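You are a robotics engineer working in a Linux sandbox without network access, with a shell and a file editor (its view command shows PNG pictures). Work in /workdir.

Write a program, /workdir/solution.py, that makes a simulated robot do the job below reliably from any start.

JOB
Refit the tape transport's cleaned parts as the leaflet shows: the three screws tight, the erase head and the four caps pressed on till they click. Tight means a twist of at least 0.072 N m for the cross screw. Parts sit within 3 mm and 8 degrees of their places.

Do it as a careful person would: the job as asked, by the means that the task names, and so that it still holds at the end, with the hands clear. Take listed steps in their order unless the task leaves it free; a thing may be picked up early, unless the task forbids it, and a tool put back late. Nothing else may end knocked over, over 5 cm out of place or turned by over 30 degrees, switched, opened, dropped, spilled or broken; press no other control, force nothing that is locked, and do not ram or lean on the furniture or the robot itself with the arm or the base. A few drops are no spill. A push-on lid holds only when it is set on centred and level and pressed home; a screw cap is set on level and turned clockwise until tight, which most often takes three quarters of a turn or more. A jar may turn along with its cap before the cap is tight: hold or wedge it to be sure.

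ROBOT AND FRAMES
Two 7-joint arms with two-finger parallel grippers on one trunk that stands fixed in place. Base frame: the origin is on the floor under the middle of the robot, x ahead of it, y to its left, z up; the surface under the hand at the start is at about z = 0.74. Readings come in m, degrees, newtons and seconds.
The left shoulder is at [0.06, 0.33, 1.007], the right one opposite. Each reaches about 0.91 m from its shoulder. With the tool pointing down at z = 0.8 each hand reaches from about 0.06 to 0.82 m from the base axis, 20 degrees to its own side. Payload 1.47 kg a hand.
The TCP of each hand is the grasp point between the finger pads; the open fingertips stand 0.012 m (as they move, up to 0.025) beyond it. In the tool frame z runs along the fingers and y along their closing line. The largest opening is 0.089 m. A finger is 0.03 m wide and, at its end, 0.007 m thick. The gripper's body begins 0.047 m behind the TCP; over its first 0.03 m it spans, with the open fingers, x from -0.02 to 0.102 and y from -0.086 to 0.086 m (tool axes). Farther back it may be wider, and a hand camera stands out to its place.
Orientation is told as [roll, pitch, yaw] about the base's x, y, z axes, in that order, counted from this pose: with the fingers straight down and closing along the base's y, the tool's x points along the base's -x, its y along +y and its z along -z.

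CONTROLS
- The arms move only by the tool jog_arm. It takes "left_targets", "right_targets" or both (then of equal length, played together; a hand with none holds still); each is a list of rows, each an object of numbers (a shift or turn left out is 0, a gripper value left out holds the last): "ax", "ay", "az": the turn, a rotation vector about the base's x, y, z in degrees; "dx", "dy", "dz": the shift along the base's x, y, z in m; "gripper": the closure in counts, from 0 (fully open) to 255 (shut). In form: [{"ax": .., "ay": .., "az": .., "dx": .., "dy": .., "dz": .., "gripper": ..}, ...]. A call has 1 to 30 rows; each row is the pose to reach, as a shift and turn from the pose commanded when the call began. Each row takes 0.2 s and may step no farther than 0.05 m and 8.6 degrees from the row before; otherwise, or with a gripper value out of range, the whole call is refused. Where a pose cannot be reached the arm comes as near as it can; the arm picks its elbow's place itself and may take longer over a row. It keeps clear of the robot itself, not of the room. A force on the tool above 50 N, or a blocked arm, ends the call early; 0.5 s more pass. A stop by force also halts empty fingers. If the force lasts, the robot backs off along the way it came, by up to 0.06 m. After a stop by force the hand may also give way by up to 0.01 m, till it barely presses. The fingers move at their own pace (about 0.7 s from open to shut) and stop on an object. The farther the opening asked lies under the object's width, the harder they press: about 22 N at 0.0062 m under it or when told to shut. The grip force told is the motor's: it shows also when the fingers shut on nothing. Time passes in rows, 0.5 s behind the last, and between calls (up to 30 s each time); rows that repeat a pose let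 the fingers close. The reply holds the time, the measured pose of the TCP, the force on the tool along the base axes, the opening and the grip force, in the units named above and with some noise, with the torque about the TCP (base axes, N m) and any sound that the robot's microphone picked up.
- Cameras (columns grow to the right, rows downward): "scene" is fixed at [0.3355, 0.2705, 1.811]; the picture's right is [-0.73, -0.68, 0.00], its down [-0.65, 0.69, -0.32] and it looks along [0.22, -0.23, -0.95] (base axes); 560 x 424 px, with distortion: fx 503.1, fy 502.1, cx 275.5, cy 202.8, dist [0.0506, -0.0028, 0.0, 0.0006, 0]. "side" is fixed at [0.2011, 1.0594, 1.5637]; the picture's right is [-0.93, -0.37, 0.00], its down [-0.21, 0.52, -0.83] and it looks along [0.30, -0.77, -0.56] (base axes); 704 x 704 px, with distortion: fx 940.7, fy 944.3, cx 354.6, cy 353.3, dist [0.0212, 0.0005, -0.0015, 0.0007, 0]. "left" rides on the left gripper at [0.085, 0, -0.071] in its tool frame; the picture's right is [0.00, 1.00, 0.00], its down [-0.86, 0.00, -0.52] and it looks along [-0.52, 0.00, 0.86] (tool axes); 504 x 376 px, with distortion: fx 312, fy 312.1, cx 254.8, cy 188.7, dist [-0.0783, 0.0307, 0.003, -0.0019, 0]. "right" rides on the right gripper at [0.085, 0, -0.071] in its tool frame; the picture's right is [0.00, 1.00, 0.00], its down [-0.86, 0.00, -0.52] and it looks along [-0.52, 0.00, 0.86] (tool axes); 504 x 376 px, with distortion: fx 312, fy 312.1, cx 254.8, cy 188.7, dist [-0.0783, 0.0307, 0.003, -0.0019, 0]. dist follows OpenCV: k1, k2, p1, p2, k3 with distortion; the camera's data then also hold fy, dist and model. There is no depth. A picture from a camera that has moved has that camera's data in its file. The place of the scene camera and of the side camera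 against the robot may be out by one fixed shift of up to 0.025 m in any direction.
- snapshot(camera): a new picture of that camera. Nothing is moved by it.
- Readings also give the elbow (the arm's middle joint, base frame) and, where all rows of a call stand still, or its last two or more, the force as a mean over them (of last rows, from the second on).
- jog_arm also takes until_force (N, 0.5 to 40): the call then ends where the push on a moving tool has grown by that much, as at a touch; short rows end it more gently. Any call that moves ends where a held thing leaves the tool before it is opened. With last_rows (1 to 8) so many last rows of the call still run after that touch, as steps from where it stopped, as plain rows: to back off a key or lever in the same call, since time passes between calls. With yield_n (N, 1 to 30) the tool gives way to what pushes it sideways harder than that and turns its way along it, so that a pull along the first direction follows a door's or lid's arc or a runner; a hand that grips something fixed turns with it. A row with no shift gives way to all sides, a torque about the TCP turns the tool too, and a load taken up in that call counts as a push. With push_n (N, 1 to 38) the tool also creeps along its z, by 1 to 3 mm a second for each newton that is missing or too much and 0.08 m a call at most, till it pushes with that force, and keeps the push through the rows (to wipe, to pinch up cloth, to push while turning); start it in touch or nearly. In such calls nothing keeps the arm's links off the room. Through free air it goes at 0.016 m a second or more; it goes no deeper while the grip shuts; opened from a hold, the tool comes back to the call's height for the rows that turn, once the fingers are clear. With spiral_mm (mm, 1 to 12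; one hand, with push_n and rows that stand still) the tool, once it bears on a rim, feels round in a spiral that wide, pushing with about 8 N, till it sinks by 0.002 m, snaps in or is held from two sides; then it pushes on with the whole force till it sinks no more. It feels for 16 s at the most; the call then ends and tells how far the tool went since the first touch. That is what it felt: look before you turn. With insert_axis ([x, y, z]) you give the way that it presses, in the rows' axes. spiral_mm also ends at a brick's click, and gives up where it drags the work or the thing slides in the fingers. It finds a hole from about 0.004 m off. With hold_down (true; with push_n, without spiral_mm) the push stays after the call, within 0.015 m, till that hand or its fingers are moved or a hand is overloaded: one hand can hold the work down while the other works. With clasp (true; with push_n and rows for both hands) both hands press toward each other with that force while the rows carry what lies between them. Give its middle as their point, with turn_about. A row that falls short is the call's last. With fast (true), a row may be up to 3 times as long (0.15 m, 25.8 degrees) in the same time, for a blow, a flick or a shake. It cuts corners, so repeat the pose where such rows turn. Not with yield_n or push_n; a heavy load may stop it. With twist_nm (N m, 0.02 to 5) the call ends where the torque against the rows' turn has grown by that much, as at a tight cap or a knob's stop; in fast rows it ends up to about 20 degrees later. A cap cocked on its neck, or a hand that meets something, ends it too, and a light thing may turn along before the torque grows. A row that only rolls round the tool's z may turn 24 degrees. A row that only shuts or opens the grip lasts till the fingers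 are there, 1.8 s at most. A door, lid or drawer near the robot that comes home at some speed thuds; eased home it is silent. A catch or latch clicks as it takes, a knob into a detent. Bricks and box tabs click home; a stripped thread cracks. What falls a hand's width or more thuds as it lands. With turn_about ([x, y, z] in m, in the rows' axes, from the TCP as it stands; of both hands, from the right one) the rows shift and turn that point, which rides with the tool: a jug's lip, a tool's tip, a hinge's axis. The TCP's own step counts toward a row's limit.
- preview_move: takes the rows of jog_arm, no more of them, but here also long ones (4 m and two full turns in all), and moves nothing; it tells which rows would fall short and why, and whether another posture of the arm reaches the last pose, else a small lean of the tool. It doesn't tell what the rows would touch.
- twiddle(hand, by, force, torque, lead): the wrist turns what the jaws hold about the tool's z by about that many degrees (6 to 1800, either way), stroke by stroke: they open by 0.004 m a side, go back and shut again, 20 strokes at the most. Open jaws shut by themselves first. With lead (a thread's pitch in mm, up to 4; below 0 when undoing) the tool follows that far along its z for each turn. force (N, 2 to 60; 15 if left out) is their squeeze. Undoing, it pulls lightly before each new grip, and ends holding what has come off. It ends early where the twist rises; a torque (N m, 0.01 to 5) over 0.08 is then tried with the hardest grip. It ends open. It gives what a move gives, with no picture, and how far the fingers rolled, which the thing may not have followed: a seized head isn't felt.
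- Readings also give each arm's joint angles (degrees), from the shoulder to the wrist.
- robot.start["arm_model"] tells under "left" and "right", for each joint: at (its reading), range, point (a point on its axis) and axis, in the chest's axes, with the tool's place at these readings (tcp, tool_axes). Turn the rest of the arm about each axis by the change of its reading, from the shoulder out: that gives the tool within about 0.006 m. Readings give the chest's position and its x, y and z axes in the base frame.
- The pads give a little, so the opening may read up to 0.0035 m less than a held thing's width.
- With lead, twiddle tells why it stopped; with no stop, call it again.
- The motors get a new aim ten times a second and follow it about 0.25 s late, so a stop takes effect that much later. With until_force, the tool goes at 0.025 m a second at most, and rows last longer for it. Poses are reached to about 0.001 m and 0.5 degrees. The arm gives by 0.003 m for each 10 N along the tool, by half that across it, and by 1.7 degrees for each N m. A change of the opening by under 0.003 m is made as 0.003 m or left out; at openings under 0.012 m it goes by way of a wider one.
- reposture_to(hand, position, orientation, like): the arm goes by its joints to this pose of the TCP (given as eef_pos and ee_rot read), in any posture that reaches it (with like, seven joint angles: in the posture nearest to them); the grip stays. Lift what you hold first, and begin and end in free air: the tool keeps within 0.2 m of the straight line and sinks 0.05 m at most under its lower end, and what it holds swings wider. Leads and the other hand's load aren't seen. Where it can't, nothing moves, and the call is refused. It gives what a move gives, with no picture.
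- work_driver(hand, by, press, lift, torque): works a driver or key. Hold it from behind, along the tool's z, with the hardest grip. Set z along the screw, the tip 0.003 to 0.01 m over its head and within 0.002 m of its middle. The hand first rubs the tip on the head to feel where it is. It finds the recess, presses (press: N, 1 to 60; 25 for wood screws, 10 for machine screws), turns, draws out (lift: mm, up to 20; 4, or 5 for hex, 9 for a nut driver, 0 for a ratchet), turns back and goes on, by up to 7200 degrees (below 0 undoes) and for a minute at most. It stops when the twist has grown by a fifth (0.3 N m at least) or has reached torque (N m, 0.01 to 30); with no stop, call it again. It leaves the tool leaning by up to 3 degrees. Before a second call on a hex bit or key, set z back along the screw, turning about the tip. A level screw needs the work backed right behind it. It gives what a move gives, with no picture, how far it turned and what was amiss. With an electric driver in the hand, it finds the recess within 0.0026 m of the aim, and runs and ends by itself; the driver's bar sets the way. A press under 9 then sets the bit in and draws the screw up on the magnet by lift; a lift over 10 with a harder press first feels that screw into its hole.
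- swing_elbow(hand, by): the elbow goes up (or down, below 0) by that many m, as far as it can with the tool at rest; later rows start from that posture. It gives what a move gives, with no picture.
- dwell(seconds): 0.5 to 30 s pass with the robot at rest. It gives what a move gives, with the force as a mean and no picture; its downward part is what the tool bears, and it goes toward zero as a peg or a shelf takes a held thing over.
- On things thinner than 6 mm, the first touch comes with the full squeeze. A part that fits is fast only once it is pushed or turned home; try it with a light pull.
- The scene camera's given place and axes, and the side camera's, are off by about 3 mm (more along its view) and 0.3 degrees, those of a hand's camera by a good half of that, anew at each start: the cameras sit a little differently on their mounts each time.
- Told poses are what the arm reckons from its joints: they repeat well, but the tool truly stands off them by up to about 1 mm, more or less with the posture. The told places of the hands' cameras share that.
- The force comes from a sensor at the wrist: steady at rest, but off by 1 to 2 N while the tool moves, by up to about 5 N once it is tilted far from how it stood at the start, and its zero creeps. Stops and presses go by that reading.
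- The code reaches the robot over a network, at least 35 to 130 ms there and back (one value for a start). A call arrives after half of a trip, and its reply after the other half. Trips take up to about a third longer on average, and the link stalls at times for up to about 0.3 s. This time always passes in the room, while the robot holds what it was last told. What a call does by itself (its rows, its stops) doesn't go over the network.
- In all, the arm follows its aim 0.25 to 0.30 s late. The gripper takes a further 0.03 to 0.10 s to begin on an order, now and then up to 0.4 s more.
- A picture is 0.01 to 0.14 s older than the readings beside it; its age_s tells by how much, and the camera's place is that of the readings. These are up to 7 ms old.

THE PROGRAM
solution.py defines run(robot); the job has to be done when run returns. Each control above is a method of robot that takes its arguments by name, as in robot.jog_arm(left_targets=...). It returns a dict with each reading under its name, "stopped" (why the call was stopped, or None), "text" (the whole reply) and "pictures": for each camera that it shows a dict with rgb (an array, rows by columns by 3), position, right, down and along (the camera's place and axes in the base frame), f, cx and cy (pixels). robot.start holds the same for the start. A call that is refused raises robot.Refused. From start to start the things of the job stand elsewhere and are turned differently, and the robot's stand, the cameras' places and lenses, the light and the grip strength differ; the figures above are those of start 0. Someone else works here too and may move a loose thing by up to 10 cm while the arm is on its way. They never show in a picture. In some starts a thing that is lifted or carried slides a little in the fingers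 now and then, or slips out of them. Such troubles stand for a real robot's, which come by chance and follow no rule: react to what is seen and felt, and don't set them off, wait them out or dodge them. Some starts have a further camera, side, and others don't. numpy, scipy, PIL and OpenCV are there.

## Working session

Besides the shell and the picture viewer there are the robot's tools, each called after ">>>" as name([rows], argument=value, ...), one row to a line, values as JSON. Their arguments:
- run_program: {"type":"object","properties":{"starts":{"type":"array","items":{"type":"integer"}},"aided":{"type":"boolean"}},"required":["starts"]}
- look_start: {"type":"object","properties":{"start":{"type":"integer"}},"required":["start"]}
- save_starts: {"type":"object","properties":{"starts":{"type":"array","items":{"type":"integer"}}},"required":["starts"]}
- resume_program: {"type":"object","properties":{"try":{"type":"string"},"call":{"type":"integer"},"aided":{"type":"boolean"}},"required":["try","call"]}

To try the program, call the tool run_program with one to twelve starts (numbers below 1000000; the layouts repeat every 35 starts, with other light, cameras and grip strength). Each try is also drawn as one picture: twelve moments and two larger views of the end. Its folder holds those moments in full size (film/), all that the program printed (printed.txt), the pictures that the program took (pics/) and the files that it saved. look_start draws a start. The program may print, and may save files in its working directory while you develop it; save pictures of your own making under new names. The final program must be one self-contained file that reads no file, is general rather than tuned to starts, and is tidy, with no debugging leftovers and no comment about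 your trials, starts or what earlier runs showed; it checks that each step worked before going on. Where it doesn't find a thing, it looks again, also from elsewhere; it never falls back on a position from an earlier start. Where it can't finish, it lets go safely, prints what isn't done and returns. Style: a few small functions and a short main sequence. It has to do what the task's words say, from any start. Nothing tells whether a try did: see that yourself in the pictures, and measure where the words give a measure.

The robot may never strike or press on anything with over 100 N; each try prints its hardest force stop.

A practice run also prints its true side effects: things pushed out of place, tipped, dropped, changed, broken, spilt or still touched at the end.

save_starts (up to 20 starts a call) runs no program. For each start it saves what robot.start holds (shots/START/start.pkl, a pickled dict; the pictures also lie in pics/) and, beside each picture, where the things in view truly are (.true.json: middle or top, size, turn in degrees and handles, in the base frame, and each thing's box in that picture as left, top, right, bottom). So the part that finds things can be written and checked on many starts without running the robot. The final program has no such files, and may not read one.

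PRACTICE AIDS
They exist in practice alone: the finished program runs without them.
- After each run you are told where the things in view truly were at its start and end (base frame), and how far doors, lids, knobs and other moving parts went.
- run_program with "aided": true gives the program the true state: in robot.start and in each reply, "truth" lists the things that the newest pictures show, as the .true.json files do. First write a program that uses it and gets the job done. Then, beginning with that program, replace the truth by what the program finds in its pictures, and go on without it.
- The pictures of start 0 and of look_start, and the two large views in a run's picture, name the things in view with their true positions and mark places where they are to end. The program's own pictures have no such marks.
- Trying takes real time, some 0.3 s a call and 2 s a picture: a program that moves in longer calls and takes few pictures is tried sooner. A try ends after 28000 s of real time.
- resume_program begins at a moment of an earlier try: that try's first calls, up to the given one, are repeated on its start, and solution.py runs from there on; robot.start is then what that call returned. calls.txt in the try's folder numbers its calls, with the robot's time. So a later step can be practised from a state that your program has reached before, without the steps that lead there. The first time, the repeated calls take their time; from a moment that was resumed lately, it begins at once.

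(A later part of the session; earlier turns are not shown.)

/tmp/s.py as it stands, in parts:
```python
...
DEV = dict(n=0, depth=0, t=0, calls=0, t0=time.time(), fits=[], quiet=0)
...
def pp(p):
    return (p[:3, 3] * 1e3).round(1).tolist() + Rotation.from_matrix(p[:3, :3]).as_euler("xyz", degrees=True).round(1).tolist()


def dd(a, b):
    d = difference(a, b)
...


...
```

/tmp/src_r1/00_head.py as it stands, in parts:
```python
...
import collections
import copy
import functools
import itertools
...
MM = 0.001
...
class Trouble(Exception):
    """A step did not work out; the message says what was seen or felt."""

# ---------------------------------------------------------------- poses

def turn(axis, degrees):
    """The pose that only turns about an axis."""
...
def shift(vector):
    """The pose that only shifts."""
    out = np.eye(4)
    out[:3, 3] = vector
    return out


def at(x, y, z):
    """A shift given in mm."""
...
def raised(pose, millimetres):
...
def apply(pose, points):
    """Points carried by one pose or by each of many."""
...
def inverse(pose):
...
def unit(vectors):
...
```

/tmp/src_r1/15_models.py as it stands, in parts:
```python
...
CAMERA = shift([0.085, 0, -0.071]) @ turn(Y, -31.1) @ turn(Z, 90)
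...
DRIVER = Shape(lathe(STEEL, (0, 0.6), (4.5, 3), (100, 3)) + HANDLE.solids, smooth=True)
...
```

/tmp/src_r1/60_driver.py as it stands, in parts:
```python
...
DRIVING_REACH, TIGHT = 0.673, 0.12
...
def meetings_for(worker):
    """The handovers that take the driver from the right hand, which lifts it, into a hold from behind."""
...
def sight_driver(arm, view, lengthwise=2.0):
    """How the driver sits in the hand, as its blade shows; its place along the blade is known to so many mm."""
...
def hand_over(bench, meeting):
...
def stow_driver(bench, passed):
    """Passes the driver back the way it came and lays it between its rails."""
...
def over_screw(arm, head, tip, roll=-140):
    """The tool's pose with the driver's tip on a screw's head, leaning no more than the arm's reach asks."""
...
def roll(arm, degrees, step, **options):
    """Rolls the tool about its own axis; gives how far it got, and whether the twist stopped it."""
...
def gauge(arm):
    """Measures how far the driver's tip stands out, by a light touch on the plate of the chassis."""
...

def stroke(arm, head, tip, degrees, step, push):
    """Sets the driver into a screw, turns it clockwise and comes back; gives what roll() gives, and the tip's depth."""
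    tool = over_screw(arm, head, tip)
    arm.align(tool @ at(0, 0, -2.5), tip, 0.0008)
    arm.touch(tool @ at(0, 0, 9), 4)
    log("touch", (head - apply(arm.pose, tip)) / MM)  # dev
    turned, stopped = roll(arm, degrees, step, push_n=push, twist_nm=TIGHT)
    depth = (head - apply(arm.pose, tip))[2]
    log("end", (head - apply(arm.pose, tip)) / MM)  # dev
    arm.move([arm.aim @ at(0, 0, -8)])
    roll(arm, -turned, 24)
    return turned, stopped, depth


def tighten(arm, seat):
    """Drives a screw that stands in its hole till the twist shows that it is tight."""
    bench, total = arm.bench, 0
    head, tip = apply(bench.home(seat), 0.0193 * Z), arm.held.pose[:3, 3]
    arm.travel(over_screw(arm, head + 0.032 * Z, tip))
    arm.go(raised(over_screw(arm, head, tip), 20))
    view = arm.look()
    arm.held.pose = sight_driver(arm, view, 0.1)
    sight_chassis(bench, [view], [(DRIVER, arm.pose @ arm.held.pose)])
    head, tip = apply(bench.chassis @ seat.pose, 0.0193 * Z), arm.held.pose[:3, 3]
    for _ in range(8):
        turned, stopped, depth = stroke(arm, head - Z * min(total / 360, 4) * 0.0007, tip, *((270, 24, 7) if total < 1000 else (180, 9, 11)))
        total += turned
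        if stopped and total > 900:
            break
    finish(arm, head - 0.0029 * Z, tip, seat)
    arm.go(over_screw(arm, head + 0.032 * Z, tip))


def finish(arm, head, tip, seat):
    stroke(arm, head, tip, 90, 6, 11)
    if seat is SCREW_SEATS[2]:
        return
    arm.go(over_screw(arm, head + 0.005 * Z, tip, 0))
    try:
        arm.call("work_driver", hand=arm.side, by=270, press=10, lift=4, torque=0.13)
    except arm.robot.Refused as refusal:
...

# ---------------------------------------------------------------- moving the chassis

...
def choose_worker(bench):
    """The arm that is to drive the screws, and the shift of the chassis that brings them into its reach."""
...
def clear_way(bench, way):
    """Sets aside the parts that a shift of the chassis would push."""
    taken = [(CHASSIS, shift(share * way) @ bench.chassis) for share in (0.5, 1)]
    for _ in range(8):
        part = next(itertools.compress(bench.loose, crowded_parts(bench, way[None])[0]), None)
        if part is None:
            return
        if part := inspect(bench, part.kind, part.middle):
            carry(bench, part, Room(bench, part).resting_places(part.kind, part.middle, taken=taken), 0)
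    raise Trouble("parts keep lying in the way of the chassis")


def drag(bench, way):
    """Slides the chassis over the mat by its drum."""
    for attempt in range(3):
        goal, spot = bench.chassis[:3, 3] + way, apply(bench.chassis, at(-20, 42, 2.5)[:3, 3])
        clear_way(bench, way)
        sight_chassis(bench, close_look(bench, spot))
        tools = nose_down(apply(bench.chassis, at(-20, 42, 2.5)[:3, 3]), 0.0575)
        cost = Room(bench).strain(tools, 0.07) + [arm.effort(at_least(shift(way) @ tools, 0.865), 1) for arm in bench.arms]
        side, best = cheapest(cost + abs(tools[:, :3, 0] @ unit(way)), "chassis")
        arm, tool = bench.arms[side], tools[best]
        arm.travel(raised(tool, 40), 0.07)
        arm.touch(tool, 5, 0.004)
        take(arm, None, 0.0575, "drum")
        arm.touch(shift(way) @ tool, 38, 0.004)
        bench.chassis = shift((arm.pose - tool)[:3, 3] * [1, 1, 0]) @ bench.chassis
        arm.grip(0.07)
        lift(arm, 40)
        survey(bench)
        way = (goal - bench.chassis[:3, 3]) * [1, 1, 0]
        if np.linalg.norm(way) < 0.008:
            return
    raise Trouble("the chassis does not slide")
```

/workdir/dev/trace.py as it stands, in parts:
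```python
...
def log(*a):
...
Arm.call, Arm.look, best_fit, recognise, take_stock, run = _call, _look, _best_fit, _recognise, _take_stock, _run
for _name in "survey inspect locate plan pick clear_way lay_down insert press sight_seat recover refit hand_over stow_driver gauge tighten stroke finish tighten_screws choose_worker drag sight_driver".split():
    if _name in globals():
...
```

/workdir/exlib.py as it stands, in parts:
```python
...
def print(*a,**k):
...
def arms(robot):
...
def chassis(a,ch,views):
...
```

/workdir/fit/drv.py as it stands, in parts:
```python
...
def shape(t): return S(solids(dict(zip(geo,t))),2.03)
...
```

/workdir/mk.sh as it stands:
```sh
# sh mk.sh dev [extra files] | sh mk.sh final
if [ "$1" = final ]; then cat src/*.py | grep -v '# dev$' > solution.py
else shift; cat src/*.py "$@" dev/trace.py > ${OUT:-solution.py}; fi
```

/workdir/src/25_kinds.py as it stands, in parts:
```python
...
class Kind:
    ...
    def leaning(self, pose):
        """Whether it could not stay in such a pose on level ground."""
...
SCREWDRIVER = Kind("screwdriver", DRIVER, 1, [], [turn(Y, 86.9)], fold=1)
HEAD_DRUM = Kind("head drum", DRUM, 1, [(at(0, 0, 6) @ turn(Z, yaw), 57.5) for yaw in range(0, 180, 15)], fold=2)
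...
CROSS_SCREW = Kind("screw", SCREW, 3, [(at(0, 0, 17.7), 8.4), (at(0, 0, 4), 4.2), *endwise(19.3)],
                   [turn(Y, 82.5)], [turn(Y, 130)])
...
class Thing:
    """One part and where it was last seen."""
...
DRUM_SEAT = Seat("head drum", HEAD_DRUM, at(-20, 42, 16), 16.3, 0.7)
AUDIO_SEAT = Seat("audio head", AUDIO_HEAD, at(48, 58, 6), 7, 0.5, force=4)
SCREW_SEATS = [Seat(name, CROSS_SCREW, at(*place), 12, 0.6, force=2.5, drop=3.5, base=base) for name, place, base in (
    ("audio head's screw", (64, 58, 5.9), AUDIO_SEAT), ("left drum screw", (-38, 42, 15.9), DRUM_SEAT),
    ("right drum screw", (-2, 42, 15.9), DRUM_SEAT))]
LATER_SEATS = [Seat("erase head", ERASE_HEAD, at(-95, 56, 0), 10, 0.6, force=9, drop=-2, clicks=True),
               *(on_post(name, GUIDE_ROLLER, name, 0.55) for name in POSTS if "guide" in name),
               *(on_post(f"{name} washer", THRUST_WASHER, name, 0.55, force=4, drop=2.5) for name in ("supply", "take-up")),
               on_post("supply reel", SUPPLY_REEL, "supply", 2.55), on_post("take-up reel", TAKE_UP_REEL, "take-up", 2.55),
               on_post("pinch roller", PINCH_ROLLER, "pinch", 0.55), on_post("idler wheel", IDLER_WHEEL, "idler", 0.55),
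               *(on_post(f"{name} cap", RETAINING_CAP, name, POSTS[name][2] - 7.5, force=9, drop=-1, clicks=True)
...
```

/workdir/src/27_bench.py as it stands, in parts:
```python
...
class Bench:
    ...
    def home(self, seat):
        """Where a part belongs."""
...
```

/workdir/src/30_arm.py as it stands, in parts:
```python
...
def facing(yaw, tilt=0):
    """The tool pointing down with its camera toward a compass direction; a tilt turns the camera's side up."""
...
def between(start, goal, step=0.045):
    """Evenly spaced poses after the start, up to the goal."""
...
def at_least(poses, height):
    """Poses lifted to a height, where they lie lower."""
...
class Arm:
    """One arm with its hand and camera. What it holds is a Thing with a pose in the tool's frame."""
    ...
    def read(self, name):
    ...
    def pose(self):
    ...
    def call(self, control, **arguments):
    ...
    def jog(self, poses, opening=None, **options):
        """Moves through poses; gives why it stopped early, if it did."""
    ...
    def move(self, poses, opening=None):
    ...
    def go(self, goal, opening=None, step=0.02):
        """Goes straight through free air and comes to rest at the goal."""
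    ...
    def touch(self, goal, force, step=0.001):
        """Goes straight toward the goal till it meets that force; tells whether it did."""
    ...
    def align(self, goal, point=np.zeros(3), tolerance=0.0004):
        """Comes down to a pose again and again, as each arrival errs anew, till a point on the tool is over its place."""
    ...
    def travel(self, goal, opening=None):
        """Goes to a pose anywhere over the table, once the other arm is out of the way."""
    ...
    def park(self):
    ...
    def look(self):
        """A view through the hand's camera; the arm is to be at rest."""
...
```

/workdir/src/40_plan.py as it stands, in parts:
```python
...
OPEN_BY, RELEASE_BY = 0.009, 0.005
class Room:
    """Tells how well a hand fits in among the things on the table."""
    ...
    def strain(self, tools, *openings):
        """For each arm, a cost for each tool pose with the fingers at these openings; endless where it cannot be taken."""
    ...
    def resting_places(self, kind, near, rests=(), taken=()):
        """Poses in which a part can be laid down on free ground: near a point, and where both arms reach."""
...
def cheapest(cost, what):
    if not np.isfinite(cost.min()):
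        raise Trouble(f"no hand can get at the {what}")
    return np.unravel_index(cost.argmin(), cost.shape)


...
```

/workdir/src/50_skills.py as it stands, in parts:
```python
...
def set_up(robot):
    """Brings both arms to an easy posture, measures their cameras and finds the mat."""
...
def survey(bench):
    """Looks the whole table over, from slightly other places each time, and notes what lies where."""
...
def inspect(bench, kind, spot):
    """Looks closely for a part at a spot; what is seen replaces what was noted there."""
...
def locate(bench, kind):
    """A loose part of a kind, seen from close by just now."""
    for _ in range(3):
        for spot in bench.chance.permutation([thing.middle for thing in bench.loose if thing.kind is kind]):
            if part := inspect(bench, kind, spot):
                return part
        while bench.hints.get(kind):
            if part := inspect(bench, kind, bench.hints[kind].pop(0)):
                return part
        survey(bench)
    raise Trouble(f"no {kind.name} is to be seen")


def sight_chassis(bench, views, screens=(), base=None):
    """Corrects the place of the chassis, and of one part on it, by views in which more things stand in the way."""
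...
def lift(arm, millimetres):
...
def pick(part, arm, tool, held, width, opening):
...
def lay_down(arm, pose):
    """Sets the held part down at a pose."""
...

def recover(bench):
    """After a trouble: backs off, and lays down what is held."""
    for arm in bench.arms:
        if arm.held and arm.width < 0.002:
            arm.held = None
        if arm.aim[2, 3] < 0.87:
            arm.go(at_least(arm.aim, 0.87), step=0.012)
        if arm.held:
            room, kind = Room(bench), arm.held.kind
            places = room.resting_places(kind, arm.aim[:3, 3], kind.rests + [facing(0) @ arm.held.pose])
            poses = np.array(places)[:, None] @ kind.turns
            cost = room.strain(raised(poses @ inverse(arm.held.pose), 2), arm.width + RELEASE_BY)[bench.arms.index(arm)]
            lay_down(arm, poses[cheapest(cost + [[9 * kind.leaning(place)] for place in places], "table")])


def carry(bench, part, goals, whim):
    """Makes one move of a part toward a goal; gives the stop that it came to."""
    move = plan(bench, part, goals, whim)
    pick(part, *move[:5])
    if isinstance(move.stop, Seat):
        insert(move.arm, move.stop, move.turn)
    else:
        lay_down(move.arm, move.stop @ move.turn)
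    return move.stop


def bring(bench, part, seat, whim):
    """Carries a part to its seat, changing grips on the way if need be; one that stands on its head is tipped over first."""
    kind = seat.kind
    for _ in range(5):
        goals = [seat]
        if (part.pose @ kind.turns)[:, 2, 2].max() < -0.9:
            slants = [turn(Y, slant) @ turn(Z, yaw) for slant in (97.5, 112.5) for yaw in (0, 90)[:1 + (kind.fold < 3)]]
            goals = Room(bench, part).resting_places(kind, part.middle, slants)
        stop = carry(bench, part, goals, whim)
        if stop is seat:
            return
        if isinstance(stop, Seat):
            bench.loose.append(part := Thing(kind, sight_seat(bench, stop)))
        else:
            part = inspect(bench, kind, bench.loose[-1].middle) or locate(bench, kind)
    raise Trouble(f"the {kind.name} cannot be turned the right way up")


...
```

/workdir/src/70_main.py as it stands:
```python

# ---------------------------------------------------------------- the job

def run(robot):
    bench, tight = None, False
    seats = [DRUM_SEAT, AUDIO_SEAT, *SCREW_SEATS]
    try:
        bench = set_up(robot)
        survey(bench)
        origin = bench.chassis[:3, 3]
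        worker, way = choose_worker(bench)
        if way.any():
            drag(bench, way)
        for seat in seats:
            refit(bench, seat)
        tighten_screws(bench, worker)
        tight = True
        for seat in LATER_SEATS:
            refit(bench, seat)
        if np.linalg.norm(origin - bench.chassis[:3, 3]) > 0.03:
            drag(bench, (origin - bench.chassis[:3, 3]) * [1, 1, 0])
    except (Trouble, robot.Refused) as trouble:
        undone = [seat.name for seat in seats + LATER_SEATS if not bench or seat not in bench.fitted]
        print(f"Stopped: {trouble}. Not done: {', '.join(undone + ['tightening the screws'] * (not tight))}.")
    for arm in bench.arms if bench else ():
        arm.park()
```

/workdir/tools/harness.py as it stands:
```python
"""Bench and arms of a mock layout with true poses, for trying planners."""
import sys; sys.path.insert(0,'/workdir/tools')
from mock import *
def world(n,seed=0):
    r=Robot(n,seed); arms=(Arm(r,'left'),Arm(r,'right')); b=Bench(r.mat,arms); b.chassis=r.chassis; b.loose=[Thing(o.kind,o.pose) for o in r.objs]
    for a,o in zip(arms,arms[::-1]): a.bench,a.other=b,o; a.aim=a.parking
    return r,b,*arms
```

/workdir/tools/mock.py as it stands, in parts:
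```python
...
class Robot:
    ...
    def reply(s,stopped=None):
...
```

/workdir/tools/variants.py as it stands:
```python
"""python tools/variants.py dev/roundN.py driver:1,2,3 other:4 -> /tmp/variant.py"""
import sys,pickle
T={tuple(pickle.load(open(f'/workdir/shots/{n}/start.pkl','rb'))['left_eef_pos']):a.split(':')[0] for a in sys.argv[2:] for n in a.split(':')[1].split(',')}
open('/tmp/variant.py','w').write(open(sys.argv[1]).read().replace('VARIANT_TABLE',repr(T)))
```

```bash
cd /workdir; python - <<'EOF'
import re
p='src/60_driver.py'; s=open(p).read()
a=s.index('def stroke('); b=s.index('# ---------------------------------------------------------------- moving the chassis')
new='''def stroke(arm, head, tip, degrees, step, push):
    """Sets the driver into a screw, turns it clockwise and comes back; gives what roll() gives, and the tip's depth."""
    tool = over_screw(arm, head, tip)
    arm.align(tool @ at(0, 0, -2.5), tip, 0.0009)
    arm.touch(tool @ at(0, 0, 9), 4)
    log("touch", (head - apply(arm.pose, tip)) / MM)  # dev
    turned, stopped = roll(arm, degrees, step, push_n=push, twist_nm=TIGHT)
    depth = (head - apply(arm.pose, tip))[2]
    log("end", (head - apply(arm.pose, tip)) / MM)  # dev
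    arm.move([arm.aim @ at(0, 0, -8)])
    roll(arm, -turned, 24)
    return turned, stopped, depth


def tighten(arm, seat):
    """Drives a screw that stands in its hole till the twist shows that it is tight."""
    bench, total = arm.bench, 0
    head, tip = apply(bench.home(seat), 0.0193 * Z), arm.held.pose[:3, 3]
    arm.travel(over_screw(arm, head + 0.032 * Z, tip))
    arm.go(raised(over_screw(arm, head, tip), 20))
    view = arm.look()
    arm.held.pose = sight_driver(arm, view, 0.1)
    sight_chassis(bench, [view], [(DRIVER, arm.pose @ arm.held.pose)])
    head, tip = apply(bench.chassis @ seat.pose, 0.0193 * Z), arm.held.pose[:3, 3]
    for _ in range(8):
        turned, stopped, depth = stroke(arm, head - Z * min(total / 360, 4) * 0.0007, tip, *((270, 24, 7) if total < 1000 else (180, 9, 11)))
        total += turned
        if stopped and total > 900:
            break
    finish(arm, head - 0.0029 * Z, tip, seat)
    arm.go(over_screw(arm, head + 0.032 * Z, tip))


def finish(arm, head, tip, seat):
    stroke(arm, head, tip, 90, 6, 11)
    arm.go(over_screw(arm, head + 0.005 * Z, tip, 0))
    try:
        arm.call("work_driver", hand=arm.side, by=200, press=10, lift=4, torque=0.13)
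    except arm.robot.Refused as refusal:
        log("REFUSED", refusal)
        arm.call("dwell", seconds=0.5)
    log("end", (head - apply(arm.pose, tip)) / MM, {k: v for k, v in arm.reply.items() if k not in arm.robot.start})
    arm.aim = arm.pose
    lift(arm, 12)
    arm.travel(over_screw(arm, head + 0.032 * Z, tip))


def tighten_screws(bench, worker):
    """Fetches the driver, tightens the screws and puts it back."""
    slack, last = [seat for seat in SCREW_SEATS if seat in bench.fitted], None
    for _ in range(4):
        passed, meetings, right = [], meetings_for(worker), bench.arms[1]
        try:
            driver, hold = locate(bench, SCREWDRIVER), meetings[0][-1][1]
            pick(driver, right, driver.pose @ inverse(hold), Thing(SCREWDRIVER, hold), 0.0315, 0.044)
            if slack:
                for meeting in meetings:
                    hand_over(bench, meeting)
                    passed.append(meeting)
                gauge(worker)
            while slack:
                tighten(worker, slack[0])
                slack.pop(0)
            return stow_driver(bench, passed)
        except Trouble as trouble:
            last = trouble
            back_off(bench)
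            if any(arm.held for arm in bench.arms):
                stow_driver(bench, passed)
            survey(bench)
    raise Trouble(last)


'''
s=s[:a]+new+s[b:]
s=s.replace('''        arm.touch(shift(way) @ tool, 38, 0.004)
        bench.chassis = shift((arm.pose - tool)[:3, 3] * [1, 1, 0]) @ bench.chassis
''','''        arm.touch(shift(way + 0.006 * unit(way)) @ tool, 38, 0.004)
        bench.chassis = shift((arm.pose - tool)[:3, 3] * [1, 1, 0]) @ bench.chassis
''').replace('''    for attempt in range(3):
        goal, spot''','''    for _ in range(3):
        goal, spot''').replace("if np.linalg.norm(way) < 0.008:","if np.linalg.norm(way) < 0.012:")
s+='''

def bring_into_reach(bench):
    """Slides the chassis to where an arm can drive its screws, if need be; gives that arm."""
    worker, way = choose_worker(bench)
    if np.linalg.norm(way) > 0.008:
        drag(bench, way)
    return worker
'''
open(p,'w').write(s)

p='src/50_skills.py'; s=open(p).read()
a=s.index('def recover('); b=s.index('def carry(')
s=s[:a]+'''def back_off(bench):
    """After a trouble: lifts the hands, and notes whether they have lost what they held."""
    for arm in bench.arms:
        if arm.aim[2, 3] < 0.87:
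            arm.go(at_least(arm.aim, 0.87), step=0.012)
        if arm.width < 0.002:
            arm.held = None


def recover(bench):
    """After a trouble: backs off, and lays down what is held."""
    back_off(bench)
    for arm in bench.arms:
        if arm.held:
            room, kind = Room(bench), arm.held.kind
            places = room.resting_places(kind, arm.aim[:3, 3], kind.rests + [facing(0) @ arm.held.pose])
            poses = np.array(places)[:, None] @ kind.turns
            cost = room.strain(raised(poses @ inverse(arm.held.pose), 2), arm.width + RELEASE_BY)[bench.arms.index(arm)]
            lay_down(arm, poses[cheapest(cost + [[9 * kind.leaning(place)] for place in places], "table")])


'''+s[b:]
s=s.replace('''def bring(bench, part, seat, whim):''','''def set_aside(bench, part, taken):
    """Moves a loose part to free ground, clear of some more (shape, pose)."""
    if part := inspect(bench, part.kind, part.middle):
        carry(bench, part, Room(bench, part).resting_places(part.kind, part.middle, taken=taken), 0)


def make_room(bench, part):
    """Sets aside the nearest neighbour of a part that no hand can get at."""
    gaps = {other: np.linalg.norm(other.middle - part.middle) - other.shape.radius for other in bench.loose
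            if other is not part and other.kind.holds}
    if gaps and min(gaps.values()) < 0.04:
        set_aside(bench, min(gaps, key=gaps.get), [(HEAD_DRUM.shape, shift(part.middle))])


def bring(bench, part, seat, whim):''')
s=s.replace('''        stop = carry(bench, part, goals, whim)
        if stop is seat:''','''        try:
            stop = carry(bench, part, goals, whim)
        except OutOfReach:
            make_room(bench, part)
            raise
        if stop is seat:''')
open(p,'w').write(s)

p='src/60_driver.py'; s=open(p).read()
s=s.replace('''        if part := inspect(bench, part.kind, part.middle):
            carry(bench, part, Room(bench, part).resting_places(part.kind, part.middle, taken=taken), 0)
''','''        set_aside(bench, part, taken)
''')
open(p,'w').write(s)

p='src/00_head.py'; s=open(p).read()
s=s.replace('''

# ---------------------------------------------------------------- poses''','''

class OutOfReach(Trouble):
    """There is no pose from which a hand could do a step."""


# ---------------------------------------------------------------- poses''')
open(p,'w').write(s)
p='src/40_plan.py'; s=open(p).read()
s=s.replace('raise Trouble(f"no hand can get at the {what}")','raise OutOfReach(f"no hand can get at the {what}")')
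open(p,'w').write(s)

open('src/70_main.py','w').write('''

# ---------------------------------------------------------------- the job

def steps_of(bench):
    """The job in the leaflet's order, as (name, action)."""
    def fitting(*seats):
        return [(seat.name, functools.partial(refit, bench, seat)) for seat in seats]

    origin = bench.chassis[:3, 3]
    return [("bringing the chassis into reach", lambda: bring_into_reach(bench)),
            *fitting(DRUM_SEAT, AUDIO_SEAT, *SCREW_SEATS),
            ("tightening the screws", lambda: tighten_screws(bench, bring_into_reach(bench))),
            *fitting(*LATER_SEATS),
            ("putting the chassis back", lambda: put_back(bench, origin))]


def run(robot):
    bench, steps = None, [("the whole job", None)]
    try:
        bench = set_up(robot)
        survey(bench)
        steps = steps_of(bench)
        while steps:
            steps[0][1]()
            steps.pop(0)
    except (Trouble, robot.Refused) as trouble:
        print(f"Stopped, as {trouble}. Not done: {', '.join(name for name, _ in steps)}.")
    for action in (lambda: recover(bench), *(arm.park for arm in bench.arms)) if bench else ():
        with contextlib.suppress(Trouble, robot.Refused):
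            action()
''')
s=open('src/60_driver.py').read()
s+='''

def put_back(bench, origin):
    way = (origin - bench.chassis[:3, 3]) * [1, 1, 0]
    if np.linalg.norm(way) > 0.04:
        drag(bench, way)
'''
open('src/60_driver.py','w').write(s)
s=open('src/00_head.py').read().replace('import copy\n','import contextlib\nimport copy\n'); open('src/00_head.py','w').write(s)
EOF
sed -i 's/for _name in "survey/for _name in "feel_in push_home misfit make_room survey/' dev/trace.py
cat tools/mock.py | head -150; cat tools/plans.py; grep -h "choose_worker" -A1 runs/026_start*/log.txt | grep -- '->' ; ls runs | grep 026
```

```text
"""Offline stand-in for the robot: kinematics, a crude renderer and trivial contact rules (for finding program errors only)."""
import warnings; warnings.simplefilter("ignore")
import sys,os,time,pickle,traceback
sys.path.insert(0,'/workdir/tools')
from dev import *
from rel import things
M=env(); globals().update({k:v for k,v in M.items() if k[0]!='_' and k not in('np','cv2','side','run')})
MATC=np.array([.80,1,.72])*80
def rgb(t): gm=np.exp(np.log(88)+t[2]); return np.array([gm*np.exp(t[0]-.11),gm,gm*np.exp(t[1]-.28)])-8
COL={c:rgb(m) for c,(m,_) in TINTS.items()}; COL[0]=rgb((.19,.03,.2)); COL['mat']=rgb((0,0,0)); COL['wood']=rgb(WOOD); COL['hole']=np.array([15.,15,15])
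class Refused(Exception): pass
class Obj:
    def __init__(s,kind,pose): s.kind,s.shape,s.pose,s.seat,s.turned,s.clicked=kind,kind.shape,pose,None,0,False
class Robot:
    Refused=Refused
    def __init__(s,n,seed=0):
        s.rng=np.random.default_rng(seed+n); T=things(n%35); s.t=0; s.calls=0; s.pics=0; s.notes=[]
        st=pickle.load(open(f'/workdir/shots/{n%35}/start.pkl','rb')); s.cam=st['pictures']['left']; s.start=dict(st)
        w=sorted([t['centre'] for t in T if 'washer' in t['name']],key=lambda c:c[1]); c=[t for t in T if 'chassis' in t['name']][0]
        cand=[shift([w[0][0]+.011,w[0][1]-dy,MAT_TOP]) for dy in(.19,.25)]
        s.mat=cand[0] if len(w)>1 and abs(w[1][1]-w[0][1]-.06)<.01 else min(cand,key=lambda m:abs(m[1,3]-c['centre'][1]))
        s.chassis=shift([*c['centre'][:2],PLATE_TOP])@turn(Z,c['yaw']); s.bare=Bench(s.mat).bare; s.objs=[Obj(SCREWDRIVER,s.mat@RAILS)]
        for t in T:
            k=[k for k in LOOSE_KINDS if k.name in t['name']]
            if k: s.put(k[0],t['centre'],t['yaw'],turn(Y,90*round(t['tilt']/90)))
        for k in LOOSE_KINDS:
            while sum(o.kind is k for o in s.objs)<k.count:
                p=s.mat[:3,3]+np.r_[s.rng.uniform(-.25,.12),s.rng.uniform(-.44,.48),0]; r=s.relief().widened(22)
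                if r.under(p)-s.bare.widened(-22).under(p)<.001: s.put(k,p,s.rng.uniform(0,360),k.rests[s.rng.integers(len(k.rests))])
        s.arm={a:Arm(s,a) for a in('left','right')}; s.pose={a:s.arm[a].pose for a in s.arm}; s.cmd=dict(s.pose); s.w={a:FULL for a in s.arm}; s.held={a:None for a in s.arm}
        s.mount={a:CAMERA@moved(np.eye(4),s.rng.normal(size=6)*[.001,.001,.001,.002,.002,.002]) for a in s.arm}; s.sound=''
        px=np.indices((376,504)).reshape(2,-1)[::-1].T.astype(float); c=s.cam
        f=cv2.undistortPoints(px[:,None],np.array([[c['f'],0,c['cx']],[0,c['fy'],c['cy']],[0,0,1]]),c['dist'])[:,0]; s.rays=np.float32(np.c_[f,np.ones(len(f))].reshape(376,504,3))
        s.chassis0=s.chassis.copy()
    def put(s,k,c,yaw,rest): s.objs.append(Obj(k,laid(k.shape,rest,np.array([[c[0],c[1],yaw,0,0]]),s.bare)[0]))
    def note(s,x):
        if not s.notes or s.notes[-1]!=x: s.notes.append(x); print(f'   MOCK t={s.t:.0f}',x,flush=True)
    def relief(s,but=()): return s.bare.plus([(CHASSIS,s.chassis)]+[(o.shape,o.pose) for o in s.objs if o not in but])
    def reply(s,stopped=None):
        r=dict(stopped=stopped,t=round(s.t,1),text=s.sound); s.sound=''; s.calls+=1
        for a,p in s.pose.items():
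            r[a+'_eef_pos']=p[:3,3].round(4); r[a+'_ee_rot']=Rotation.from_matrix((p@DOWN)[:3,:3]).as_euler('xyz',degrees=True).round(1); r[a+'_width']=round(s.w[a],4)
            r[a+'_joint angles']=s.arm[a].joints(p)[0].round(1); r[a+'_contact_force']=np.zeros(3); r[a+'_wrist_torque']=np.zeros(3); r[a+'_finger_force']=0
        return r
    def dwell(s,seconds): s.t+=seconds; return s.reply()
    def snapshot(s,camera):
        s.pics+=1; s.t+=.1; P=s.pose[camera]@s.mount[camera]; v=View(dict(s.cam,rgb=np.zeros((376,504,3),np.uint8)),P); R=s.rays@np.float32(P[:3,:3].T)
        depth=(TABLE_TOP-P[2,3])/np.minimum(R[...,2],-1e-3); img=np.empty((376,504,3),np.float32); img[:]=COL['wood']
        items=[(MAT,s.mat),(HOLDERS,s.mat),(CHASSIS,s.chassis)]+[(o.shape,o.pose) for o in s.objs]+[(f(round(s.w[a],4)),s.pose[a]) for a in s.arm for f in(fingers,palm)]
        for shape,pose in items:
            back=inverse(pose); eye=apply(back,v.eye); ends=[*shape.starts[1:],len(shape.offsets)]
            for sol,a,b in zip(shape.solids,shape.starts,ends):
                C=apply(pose,np.vstack([sol[0][0],sol[1][0]])); d=(C-v.eye)@P[:3,2]
                if d.max()<.01: continue
                u=v.project(C); x0,y0,x1,y1=(0,0,504,376) if d.min()<.02 or shape.radius>.1 and np.ptp(C,axis=0).max()>.1 else np.clip([*(u.min(0)-3),*(u.max(0)+4)],0,[504,376,504,376]).astype(int)
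                if x1<=x0 or y1<=y0: continue
                N=np.float32(shape.normals[a:b]@back[:3,:3]); room=np.float32(shape.offsets[a:b]-shape.normals[a:b]@eye); den=R[y0:y1,x0:x1]@N.T; t=room/(den+1e-12)
                tin=np.where(den<0,t,-9); f=tin.argmax(-1); tin=tin.max(-1); hit=(tin<np.where(den>0,t,9).min(-1))&(tin>.01)&(tin<depth[y0:y1,x0:x1])
                thin=np.linalg.norm(sol[0][0][-1]-sol[1][0][0])<.0002 and not sol[0][1]
                col=np.array([COL['hole'] if thin else COL['mat'] if shape is MAT else COL[BLACK]*.6 if len(shape.solids)==6 and shape.radius>.02 and not c and shape is not DRUM else COL[c] for _,c in sol])*(.55+.45*np.clip(N@[.15,.1,1],0,1)+.08*N[:,0])[:,None]
                depth[y0:y1,x0:x1][hit]=tin[hit]; img[y0:y1,x0:x1][hit]=col[f[hit]]
        img=cv2.GaussianBlur(img,(0,0),.7)+s.rng.normal(size=img.shape)*1.5
        return dict(s.reply(),pictures={camera:dict(s.cam,rgb=np.uint8(np.clip(img,0,255)))})
    def reposture_to(s,hand,position,orientation,like):
        p=shift(position); p[:3,:3]=Rotation.from_euler('xyz',orientation,degrees=True).as_matrix(); s.pose[hand]=s.cmd[hand]=p@DOWN; s.t+=3; return s.reply()
    def seat_of(s,o):
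        best=None
        for seat in [DRUM_SEAT,AUDIO_SEAT,*SCREW_SEATS,*LATER_SEATS]:
            h=s.chassis@seat.pose; p=o.pose
            if seat.kind is not o.kind or any(x.seat is seat for x in s.objs if x is not o): continue
            if p[2,2]<0 and len(o.kind.turns)>o.kind.fold: p=p@o.kind.turns[1]
            d=np.linalg.norm((p-h)[:2,3])
            if d<.008 and p[2,2]>.99: best=seat,h,d,(p-h)[2,3]
        return best
    def blocked(s,a,ground,last):
        "what the hand or its load is in touch with"
        p,o=s.pose[a],s.held[a] and s.held[a][0]
        if o is not None and o!='chassis':
            m=s.seat_of(o)
            if m:
                seat,h,d,z=m
                if d>.001 and z<seat.entry*MM-.0005: return 'rim'
                if z<0:
                    if seat.clicks and not o.clicked: o.clicked=True; s.sound='heard: a click'
                    return 'seat'
            elif o.kind is SCREWDRIVER and s.screw_at(o):
                sc=s.screw_at(o); head=apply(sc.pose,.0193*Z)
                if o.pose[2,3]<head[2]-(.0025 if np.linalg.norm((o.pose[:3,3]-head)[:2])<.002 else 0): return 'screw'
            elif ground.clearance(apply(o.pose,o.shape.feet))<-.0003: return 'load'
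        if ground.clearance(apply(p,fingers(round(s.w[a],4)).edge_points))<-.0008: return 'fingers'
        if ground.clearance(apply(p,body_points(round(s.w[a],4))))<0: return 'body'
        b='left' if a=='right' else 'right'
        if np.linalg.norm((p-s.pose[b])[:3,3])<.6:
            Q=apply(inverse(s.pose[b])@p,np.vstack([body_points(round(s.w[a],4)),fingers(round(s.w[a],4)).feet]))
            d=min(sh.distance(Q).min() for sh in(WRIST,palm(round(s.w[b],4)),fingers(round(s.w[b],4))))
            if d<.003: return 'other hand %.0f'%(d*1e3)
    def screw_at(s,o): return next((x for x in s.objs if x.kind is CROSS_SCREW and x.seat and np.linalg.norm((x.pose-o.pose)[:2,3])<.0045),None)
    def set(s,a,p):
        s.pose[a]=p
        if s.held[a]:
            o,rel=s.held[a]
            if o=='chassis':
                new=shift(((p@rel)-s.chassis)[:3,3]*[1,1,0])
                for x in s.objs:
                    if x.seat: x.pose=new@x.pose
                s.chassis=new@s.chassis
            else: o.pose=p@rel
    def fingers_to(s,a,w):
        p=s.pose[a]; other=s.held['left' if a=='right' else 'right']
        if s.held[a] and w>s.w[a]+.002:
            o=s.held[a][0]; s.held[a]=None
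            if o!='chassis' and not(other and other[0] is o):
                m=s.seat_of(o)
                if m and m[2]<.0012 and m[3]<m[0].entry*MM:
                    o.seat=m[0]; up=o.pose if o.pose[2,2]>0 else o.pose@o.kind.turns[1]; o.pose=raised(shift(m[1][:3,3])@turn(Z,swing(X,up[:3,0],Z)),0); s.note('seated '+m[0].name)
                else:
                    drop=s.relief([o]).clearance(apply(o.pose,o.shape.feet)); o.pose=raised(o.pose,-drop*1e3); s.note(f'laid {o.kind.name} drop {drop*1e3:.1f}')
        elif not s.held[a] and w<s.w[a]:
            for o in s.objs+['chassis']:
                shape,pose=(CHASSIS,s.chassis) if o=='chassis' else (o.shape,o.pose)
                Q=apply(inverse(p)@pose,np.vstack([shape.edge_points,shape.skin_points])); tip=fingertip(s.w[a])
                for _ in range(2):
                    m=(abs(Q[:,0])<.0147)&(Q[:,2]<tip)&(Q[:,2]>tip-.038)&(abs(Q[:,1])<s.w[a]/2+.001)
                    if m.sum()>3: tip=fingertip(np.ptp(Q[m,1]))
                if m.sum()>3 and np.ptp(Q[m,1])>w:
                    if o!='chassis':
                        o.seat=None
                        if not(other and other[0] is o): o.pose=shift(-p[:3,1]*(Q[m,1].max()+Q[m,1].min())/2)@o.pose
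                        pose=o.pose
                    s.held[a]=(o,inverse(p)@pose); w=np.ptp(Q[m,1])-.0006; break
        if s.held[a] and w<.003: return
        s.w[a]=w
    def work_driver(s,hand,by,press,lift,torque):
        sc=s.screw_at(s.held[hand][0]); s.t+=30; sc.turned=min(sc.turned+by,1350); sc.pose[2,3]=PLATE_TOP+sc.seat.pose[2,3]-.0029*sc.turned/1350
        return s.reply('the twist has grown' if sc.turned>=1350 else None)
    def jog_arm(s,left_targets=None,right_targets=None,until_force=None,push_n=None,twist_nm=None):
        a,rows=('left',left_targets) if left_targets else ('right',right_targets); base=s.cmd[a]; last=np.zeros(6); stopped=None
        if not 0<len(rows)<=30: raise Refused('rows')
        steps=[np.array([r.get(k,0) for k in('dx','dy','dz','ax','ay','az')])*[1,1,1,*[np.pi/180]*3] for r in rows]; goals=[moved(base,x) for x in steps]
        for p,q in zip([base]+goals,goals):
            d=difference(p,q); pure=np.linalg.norm(np.cross(d[3:],p[:3,2]))<.003 and np.linalg.norm(d[:3])<1e-4
            if np.linalg.norm(d[:3])>.05 or np.degrees(np.linalg.norm(d[3:]))>(24.01 if pure else 8.6): raise Refused(f'step too long {d}')
        ground=s.relief([h[0] for h in s.held.values() if h]); noise=shift(s.rng.normal(size=3)*.0002) if abs(steps[-1]).max()>0 and not until_force else np.eye(4)
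        if s.held[a] and s.held[a][0]=='chassis': ground=s.bare
        for r,q in zip(rows,goals):
            J,span=s.arm[a].joints(q); s.t+=max(.2,np.linalg.norm((q-s.cmd[a])[:3,3])/.025*bool(until_force))
            if span>.6489 or abs(J[6])>175 and s.pics>1 or abs(J[4])>175 or abs(J[0])>175: s.note(f'UNREACHABLE {a} {pp(q)} {J.round()} {span:.3f}'); break
            for p in between(s.cmd[a],q,.0004 if until_force else .01):
                was=s.pose[a]; s.set(a,noise@p); s.cmd[a]=p; b=s.blocked(a,ground,was)
                if b and until_force and p[2,3]<=was[2,3]+1e-4:
import sys; sys.path.insert(0,'/workdir/tools')
from harness import *
pick_=sys.argv[2].split(',') if len(sys.argv)>2 else ['']
for n in (map(int,sys.argv[1].split(',')) if ':' not in sys.argv[1] else range(*map(int,sys.argv[1].split(':')))):
    r,b,L,R=world(n); t0=time.time(); w,way=choose_worker(b); out=[]
    for part in list(itertools.compress(b.loose, crowded_parts(b, way[None])[0])):
        try: m=plan(b,part,Room(b, part).resting_places(part.kind, part.middle, taken=[(CHASSIS, shift(k * way) @ b.chassis) for k in (0.5, 1)]),0); part.pose=m.stop; out.append('aside '+part.kind.name)
        except Trouble as e: out.append(f'aside FAIL {e}')
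    b.chassis=shift(way)@b.chassis
    for seat in [DRUM_SEAT,AUDIO_SEAT,*SCREW_SEATS,*LATER_SEATS]:
        part=next(t for t in b.loose if t.kind is seat.kind); s=''
        try:
          if any(k in seat.name for k in pick_):
            for k in range(5):
                goals=[seat]; kind=seat.kind; flip=(part.pose @ kind.turns)[:, 2, 2].max() < -0.9
                if flip: goals=Room(b, part).resting_places(kind, part.middle, [turn(Y, slant) @ turn(Z, yaw) for slant in (97.5, 112.5) for yaw in (0, 90)[:1 + (kind.fold < 3)]])
                arm,tool,held,width,opening,stop,sym=plan(b,part,goals,0); arm.other.aim=arm.other.parking
                arm.route(raised(tool,36),opening); arm.aim=raised(tool,36); arm.held=held; b.loose.remove(part); S=isinstance(stop,Seat)
                end=(b.home(stop) if S else stop)@sym@inverse(held.pose); goal=raised(end,seat.entry+9 if S else 14)
                s+=f' {arm.side[0]}{angle(tool[:3,2],-Z):.0f}>{angle(end[:3,2],-Z):.0f}'+'s'*(S and stop is not seat)+'f'*bool(flip)+'n'*bool(opening-width<.008)+'e'*bool(abs(held.pose[1,2])>.9)
                if stop is not seat:
                    P=kind.levelled(end@held.pose)
                    if abs(P[2,2])<.5 and kind is not CROSS_SCREW: P=laid(kind.shape,turn(Y,90)@turn(Z,90*(abs(P[2,1])>.5)),np.array([[*apply(P,kind.shape.middle)[:2],swing(X,P[:3,2]*[1,1,0],Z),0,0]]),b.bare)[0]
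                    part=Thing(kind,P)
                try: arm.route(goal,width)
                finally: b.loose.append(part); arm.held=None
                arm.aim=goal
                if stop is seat: break
            else: s+=' FAIL loop'
        except Trouble as e:
            s+=f' FAIL({e})'; room=Room(b,part); s+=f" start {room.holding(seat.kind,part.pose,OPEN_BY).min((1,2)).round(1)} end {room.holding(seat.kind,raised(b.home(seat),seat.drop),RELEASE_BY).min((1,2)).round(1)}"
        b.loose.remove(part); b.fitted[seat]=Thing(seat.kind,seat.pose)
        if s and (len(pick_[0]) or 'FAIL' in s or len(s)>9 or max(map(int,s[2:].rstrip('sfne').split('>')))>30): out.append(seat.name.replace(' ','')[:7]+s)
    print(n,w.side[0],(way[:2]*1e3).round(),f'{time.time()-t0:.0f}s','; '.join(out),flush=True)
   56.2 #48    -> (R, [0.0, 0.0, 0.0]) 
   58.1 #48    -> (R, [0.0, 0.0, 0.0]) 
   59.2 #48    -> (L, [0.0, 0.0, 0.0]) 
   62.1 #48    -> (R, [0.0, 0.0, 0.0]) 
   60.6 #48    -> (L, [-20.0, 10.0, 0.0]) 
   62.0 #48    -> (R, [-40.0, 0.0, 0.0]) 
   61.8 #48    -> (R, [0.0, 0.0, 0.0]) 
   62.7 #48    -> (R, [0.0, 0.0, 0.0]) 
   59.7 #48    -> (R, [0.0, 0.0, 0.0]) 
   57.9 #48    -> (R, [0.0, 0.0, 0.0]) 
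026_start0
026_start1
026_start12
026_start13
026_start15
026_start20
026_start3
026_start4
026_start5
026_start6
026_start7
026_start9
```

```bash
cd /workdir; cat > dev/round2.py <<'EOF'


# ================================================================ development variants
BUDGET, ATTEMPTS = 33 * 60, 2
VARIANTS = VARIANT_TABLE


class TimeUp(Exception):
    pass


def _budget(self, control, _inner=Arm.call, **k):
    if time.time() - DEV["t0"] > BUDGET:
        raise TimeUp()
    return _inner(self, control, **k)


Arm.call = _budget
_feel_in, SPIRAL = feel_in, []


def feel_in(arm, tool, seat):
    if not SPIRAL:
        return _feel_in(arm, tool, seat)
    foot = arm.held.pose[:3, 3]
    goal = tool if seat.clicks or seat.kind is CROSS_SCREW else shift(0.0017 * unit(np.r_[arm.bench.chance.normal(size=2), 0])) @ tool
    arm.align(raised(goal, seat.entry + 2.5), foot)
    mouth = raised(goal, seat.entry - 4)
    arm.jog(between(arm.aim, mouth, MM) + between(mouth, raised(goal, seat.drop - seat.force / 2), 2 * MM), until_force=seat.force)
    error = apply(arm.pose, foot) - apply(tool, foot)
    log("probe", error)
    limit = seat.entry - (3 if seat.clicks else min(seat.entry / 2, 6))
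    if error[2] / MM < limit:
        return
    arm.jog([arm.aim] * 3, push_n=8 if seat.kind is CROSS_SCREW else 10, spiral_mm=3, insert_axis=[0, 0, -1])
    arm.aim = arm.pose
    error = apply(arm.pose, foot) - apply(tool, foot)
    log("spiral", error)
    if error[2] / MM >= limit:
        _feel_in(arm, tool, seat)
    elif not seat.clicks:
        arm.touch(raised(arm.aim, -error[2] / MM + seat.drop - 3), seat.force, 0.002)


def run(robot):
    variant = VARIANTS.get(tuple(robot.start["left_eef_pos"]), "a")
    log("variant", variant)
    SPIRAL.extend("s" * ("s" in variant))
    bench = set_up(robot)
    log("mounts", [dd(CAMERA, arm.mount) for arm in bench.arms], "mat", pp(bench.mat))
    survey(bench)
    origin, named = bench.chassis[:3, 3], {seat.name: seat for seat in LATER_SEATS}
    fitting = lambda *seats: [functools.partial(refit, bench, named.get(seat, seat)) for seat in seats]
    steps = [lambda: bring_into_reach(bench)]
    if "d" in variant:
        steps += fitting(DRUM_SEAT, SCREW_SEATS[1]) + [lambda: tighten_screws(bench, bring_into_reach(bench))] + fitting(*LATER_SEATS)
    if "a" in variant:
        steps += fitting(*LATER_SEATS)
    if "b" in variant:
        steps += fitting("pinch roller", "idler wheel", "idler cap", "pinch cap", "erase head", "supply washer", "supply reel", "supply cap",
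                         "left guide", "middle guide", "right guide", "take-up washer", "take-up reel", "take-up cap")
    if "c" in variant:
        steps += fitting(DRUM_SEAT, AUDIO_SEAT, *SCREW_SEATS, "erase head", "take-up washer", "take-up reel", "take-up cap", "pinch roller", "pinch cap")
    steps += [lambda: put_back(bench, origin)]
    try:
        for step in steps:
            try:
                step()
            except (Trouble, robot.Refused, KeyError) as trouble:
                log("STEP FAILED", repr(trouble))
                print("failed:", trouble)
        for arm in bench.arms:
            arm.park()
    except TimeUp:
        print("time up")
EOF
timeout 300 python tools/plans.py 0:35 none 2>&1 | cut -c1-100; sed -n 150,200p tools/mock.py
```

```text
0 r [0. 0.] 0s 
1 r [0. 0.] 0s 
2 r [0. 0.] 0s 
3 l [-20.  10.] 0s 
4 r [-40.   0.] 0s 
5 r [0. 0.] 0s 
6 r [0. 0.] 0s 
7 r [0. 0.] 0s 
8 r [0. 0.] 0s 
9 r [0. 0.] 0s 
10 r [0. 0.] 0s 
11 r [-20.   0.] 0s 
12 l [0. 0.] 0s 
13 r [0. 0.] 0s 
14 r [-20.  -5.] 0s 
15 l [0. 0.] 0s 
16 r [0. 0.] 0s 
17 r [-35. -15.] 2s aside audio head
18 r [0. 0.] 0s 
19 l [0. 0.] 0s 
20 r [-125.  -40.] 7s aside guide roller
21 l [0. 0.] 0s 
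22 r [-60. -15.] 0s 
23 r [-60. -25.] 9s aside guide roller; aside screw
24 l [-65.  35.] 14s aside guide roller; aside retaining cap
25 l [0. 0.] 0s 
26 r [0. 0.] 0s 
27 r [-40.   0.] 0s 
28 l [0. 0.] 0s 
29 r [0. 0.] 0s 
30 r [0. 0.] 0s 
31 r [-75. -35.] 8s aside guide roller
32 r [-20.   0.] 0s 
33 l [0. 0.] 0s 
34 l [0. 0.] 0s 
                if b and until_force and p[2,3]<=was[2,3]+1e-4:
                    stopped='force'
                    if b not in('seat','screw'): s.note(f'touch {b}')
                    break
                if b and p[2,3]<was[2,3]+.0005 and np.linalg.norm((p-was)[:3,3])>.001: s.note(f'COLLISION {a} {b} at {pp(p)}')
            if stopped: break
            if push_n and s.screw_at(s.held[a][0]):
                o=s.held[a][0]; sc=s.screw_at(o); deg=np.degrees(np.linalg.norm(steps[0][3:]))
                if o.pose[2,3]<apply(sc.pose,.0193*Z)[2]-.0015: sc.turned+=deg; sc.pose=raised(sc.pose,-deg/1350*2.9)
                if sc.turned>1350: stopped='twist'; s.note('tight '+sc.seat.name); break
            if 'gripper' in r: s.fingers_to(a,FULL*(1-r['gripper']/255))
        s.t+=.6; return s.reply(stopped)
if __name__=='__main__':
    src=open(sys.argv[1]).read()
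    for n in map(int,sys.argv[2].split(',')):
        d=f'/workdir/mock/{n}'; os.system(f'rm -rf {d}; mkdir -p {d}'); os.chdir(d); r=Robot(n); G={'__name__':'solution'}; t0=time.process_time(); print('== layout',n,flush=True)
        exec(compile(src,'solution.py','exec'),G)
        try: G['run'](r)
        except Exception: traceback.print_exc(limit=-6,file=sys.stdout)
        print(f'== layout {n}: t={r.t:.0f} calls {r.calls} pics {r.pics} cpu {time.process_time()-t0:.0f} seated',sum(bool(o.seat) for o in r.objs),'of 19; tight',[round(o.turned) for o in r.objs if o.kind is CROSS_SCREW],'driver off',round(apart(r.objs[0].pose,r.mat@RAILS)*1e3),'chassis off',((r.chassis-r.chassis0)[:2,3]*1e3).round(),flush=True)
```

```bash
cd /workdir; python tools/variants.py dev/round2.py d:0,12,2 ds:19 a:3,7 as:6,15 b:26,31 c:5 cs:1; sh mk.sh dev /tmp/variant.py; (timeout 270 python tools/mock.py solution.py 12 > /tmp/m12.txt 2>&1 &) ; timeout 270 python tools/mock.py solution.py 31 > /tmp/m31.txt 2>&1; cat /tmp/m12.txt /tmp/m31.txt | cut -c1-200; grep -h -A4 '!!\|CRASH' mock/12/log.txt mock/31/log.txt | cut -c1-200 | head -40
```

```text
== layout 12
   MOCK t=74 seated head drum
   MOCK t=111 touch load
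   MOCK t=112 laid screw drop -0.3
   MOCK t=150 seated left drum screw
   MOCK t=207 touch load
   MOCK t=267 tight left drum screw
   MOCK t=346 touch load
   MOCK t=347 laid screwdriver drop -0.5
   MOCK t=376 seated erase head
   MOCK t=416 seated left guide
   MOCK t=456 seated middle guide
   MOCK t=490 seated right guide
   MOCK t=528 touch fingers
   MOCK t=529 seated supply washer
   MOCK t=565 touch fingers
   MOCK t=566 seated take-up washer
   MOCK t=604 seated supply reel
   MOCK t=638 seated take-up reel
   MOCK t=676 seated pinch roller
   MOCK t=710 seated idler wheel
   MOCK t=749 seated supply cap
   MOCK t=776 seated idler cap
   MOCK t=803 seated take-up cap
   MOCK t=832 seated pinch cap
== layout 12: t=839 calls 548 pics 92 cpu 152 seated 16 of 19; tight [1350, 0, 0] driver off 4 chassis off [0. 0.]
== layout 31
   MOCK t=68 touch load
   MOCK t=69 laid guide roller drop -0.3
   MOCK t=162 seated pinch roller
   MOCK t=203 seated idler wheel
   MOCK t=239 seated idler cap
   MOCK t=266 seated pinch cap
   MOCK t=295 seated erase head
   MOCK t=329 touch fingers
   MOCK t=329 seated supply washer
   MOCK t=365 seated supply reel
   MOCK t=409 seated supply cap
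   MOCK t=439 seated left guide
   MOCK t=477 seated middle guide
   MOCK t=509 touch load
   MOCK t=509 laid guide roller drop -0.4
   MOCK t=544 touch rim
   MOCK t=553 seated right guide
   MOCK t=596 touch fingers
   MOCK t=597 seated take-up washer
   MOCK t=635 seated take-up reel
   MOCK t=675 seated take-up cap
   MOCK t=698 touch load
   MOCK t=699 laid screw drop -0.3
== layout 31: t=768 calls 551 pics 109 cpu 213 seated 14 of 19; tight [0, 0, 0] driver off 0 chassis off [5. 2.]
```

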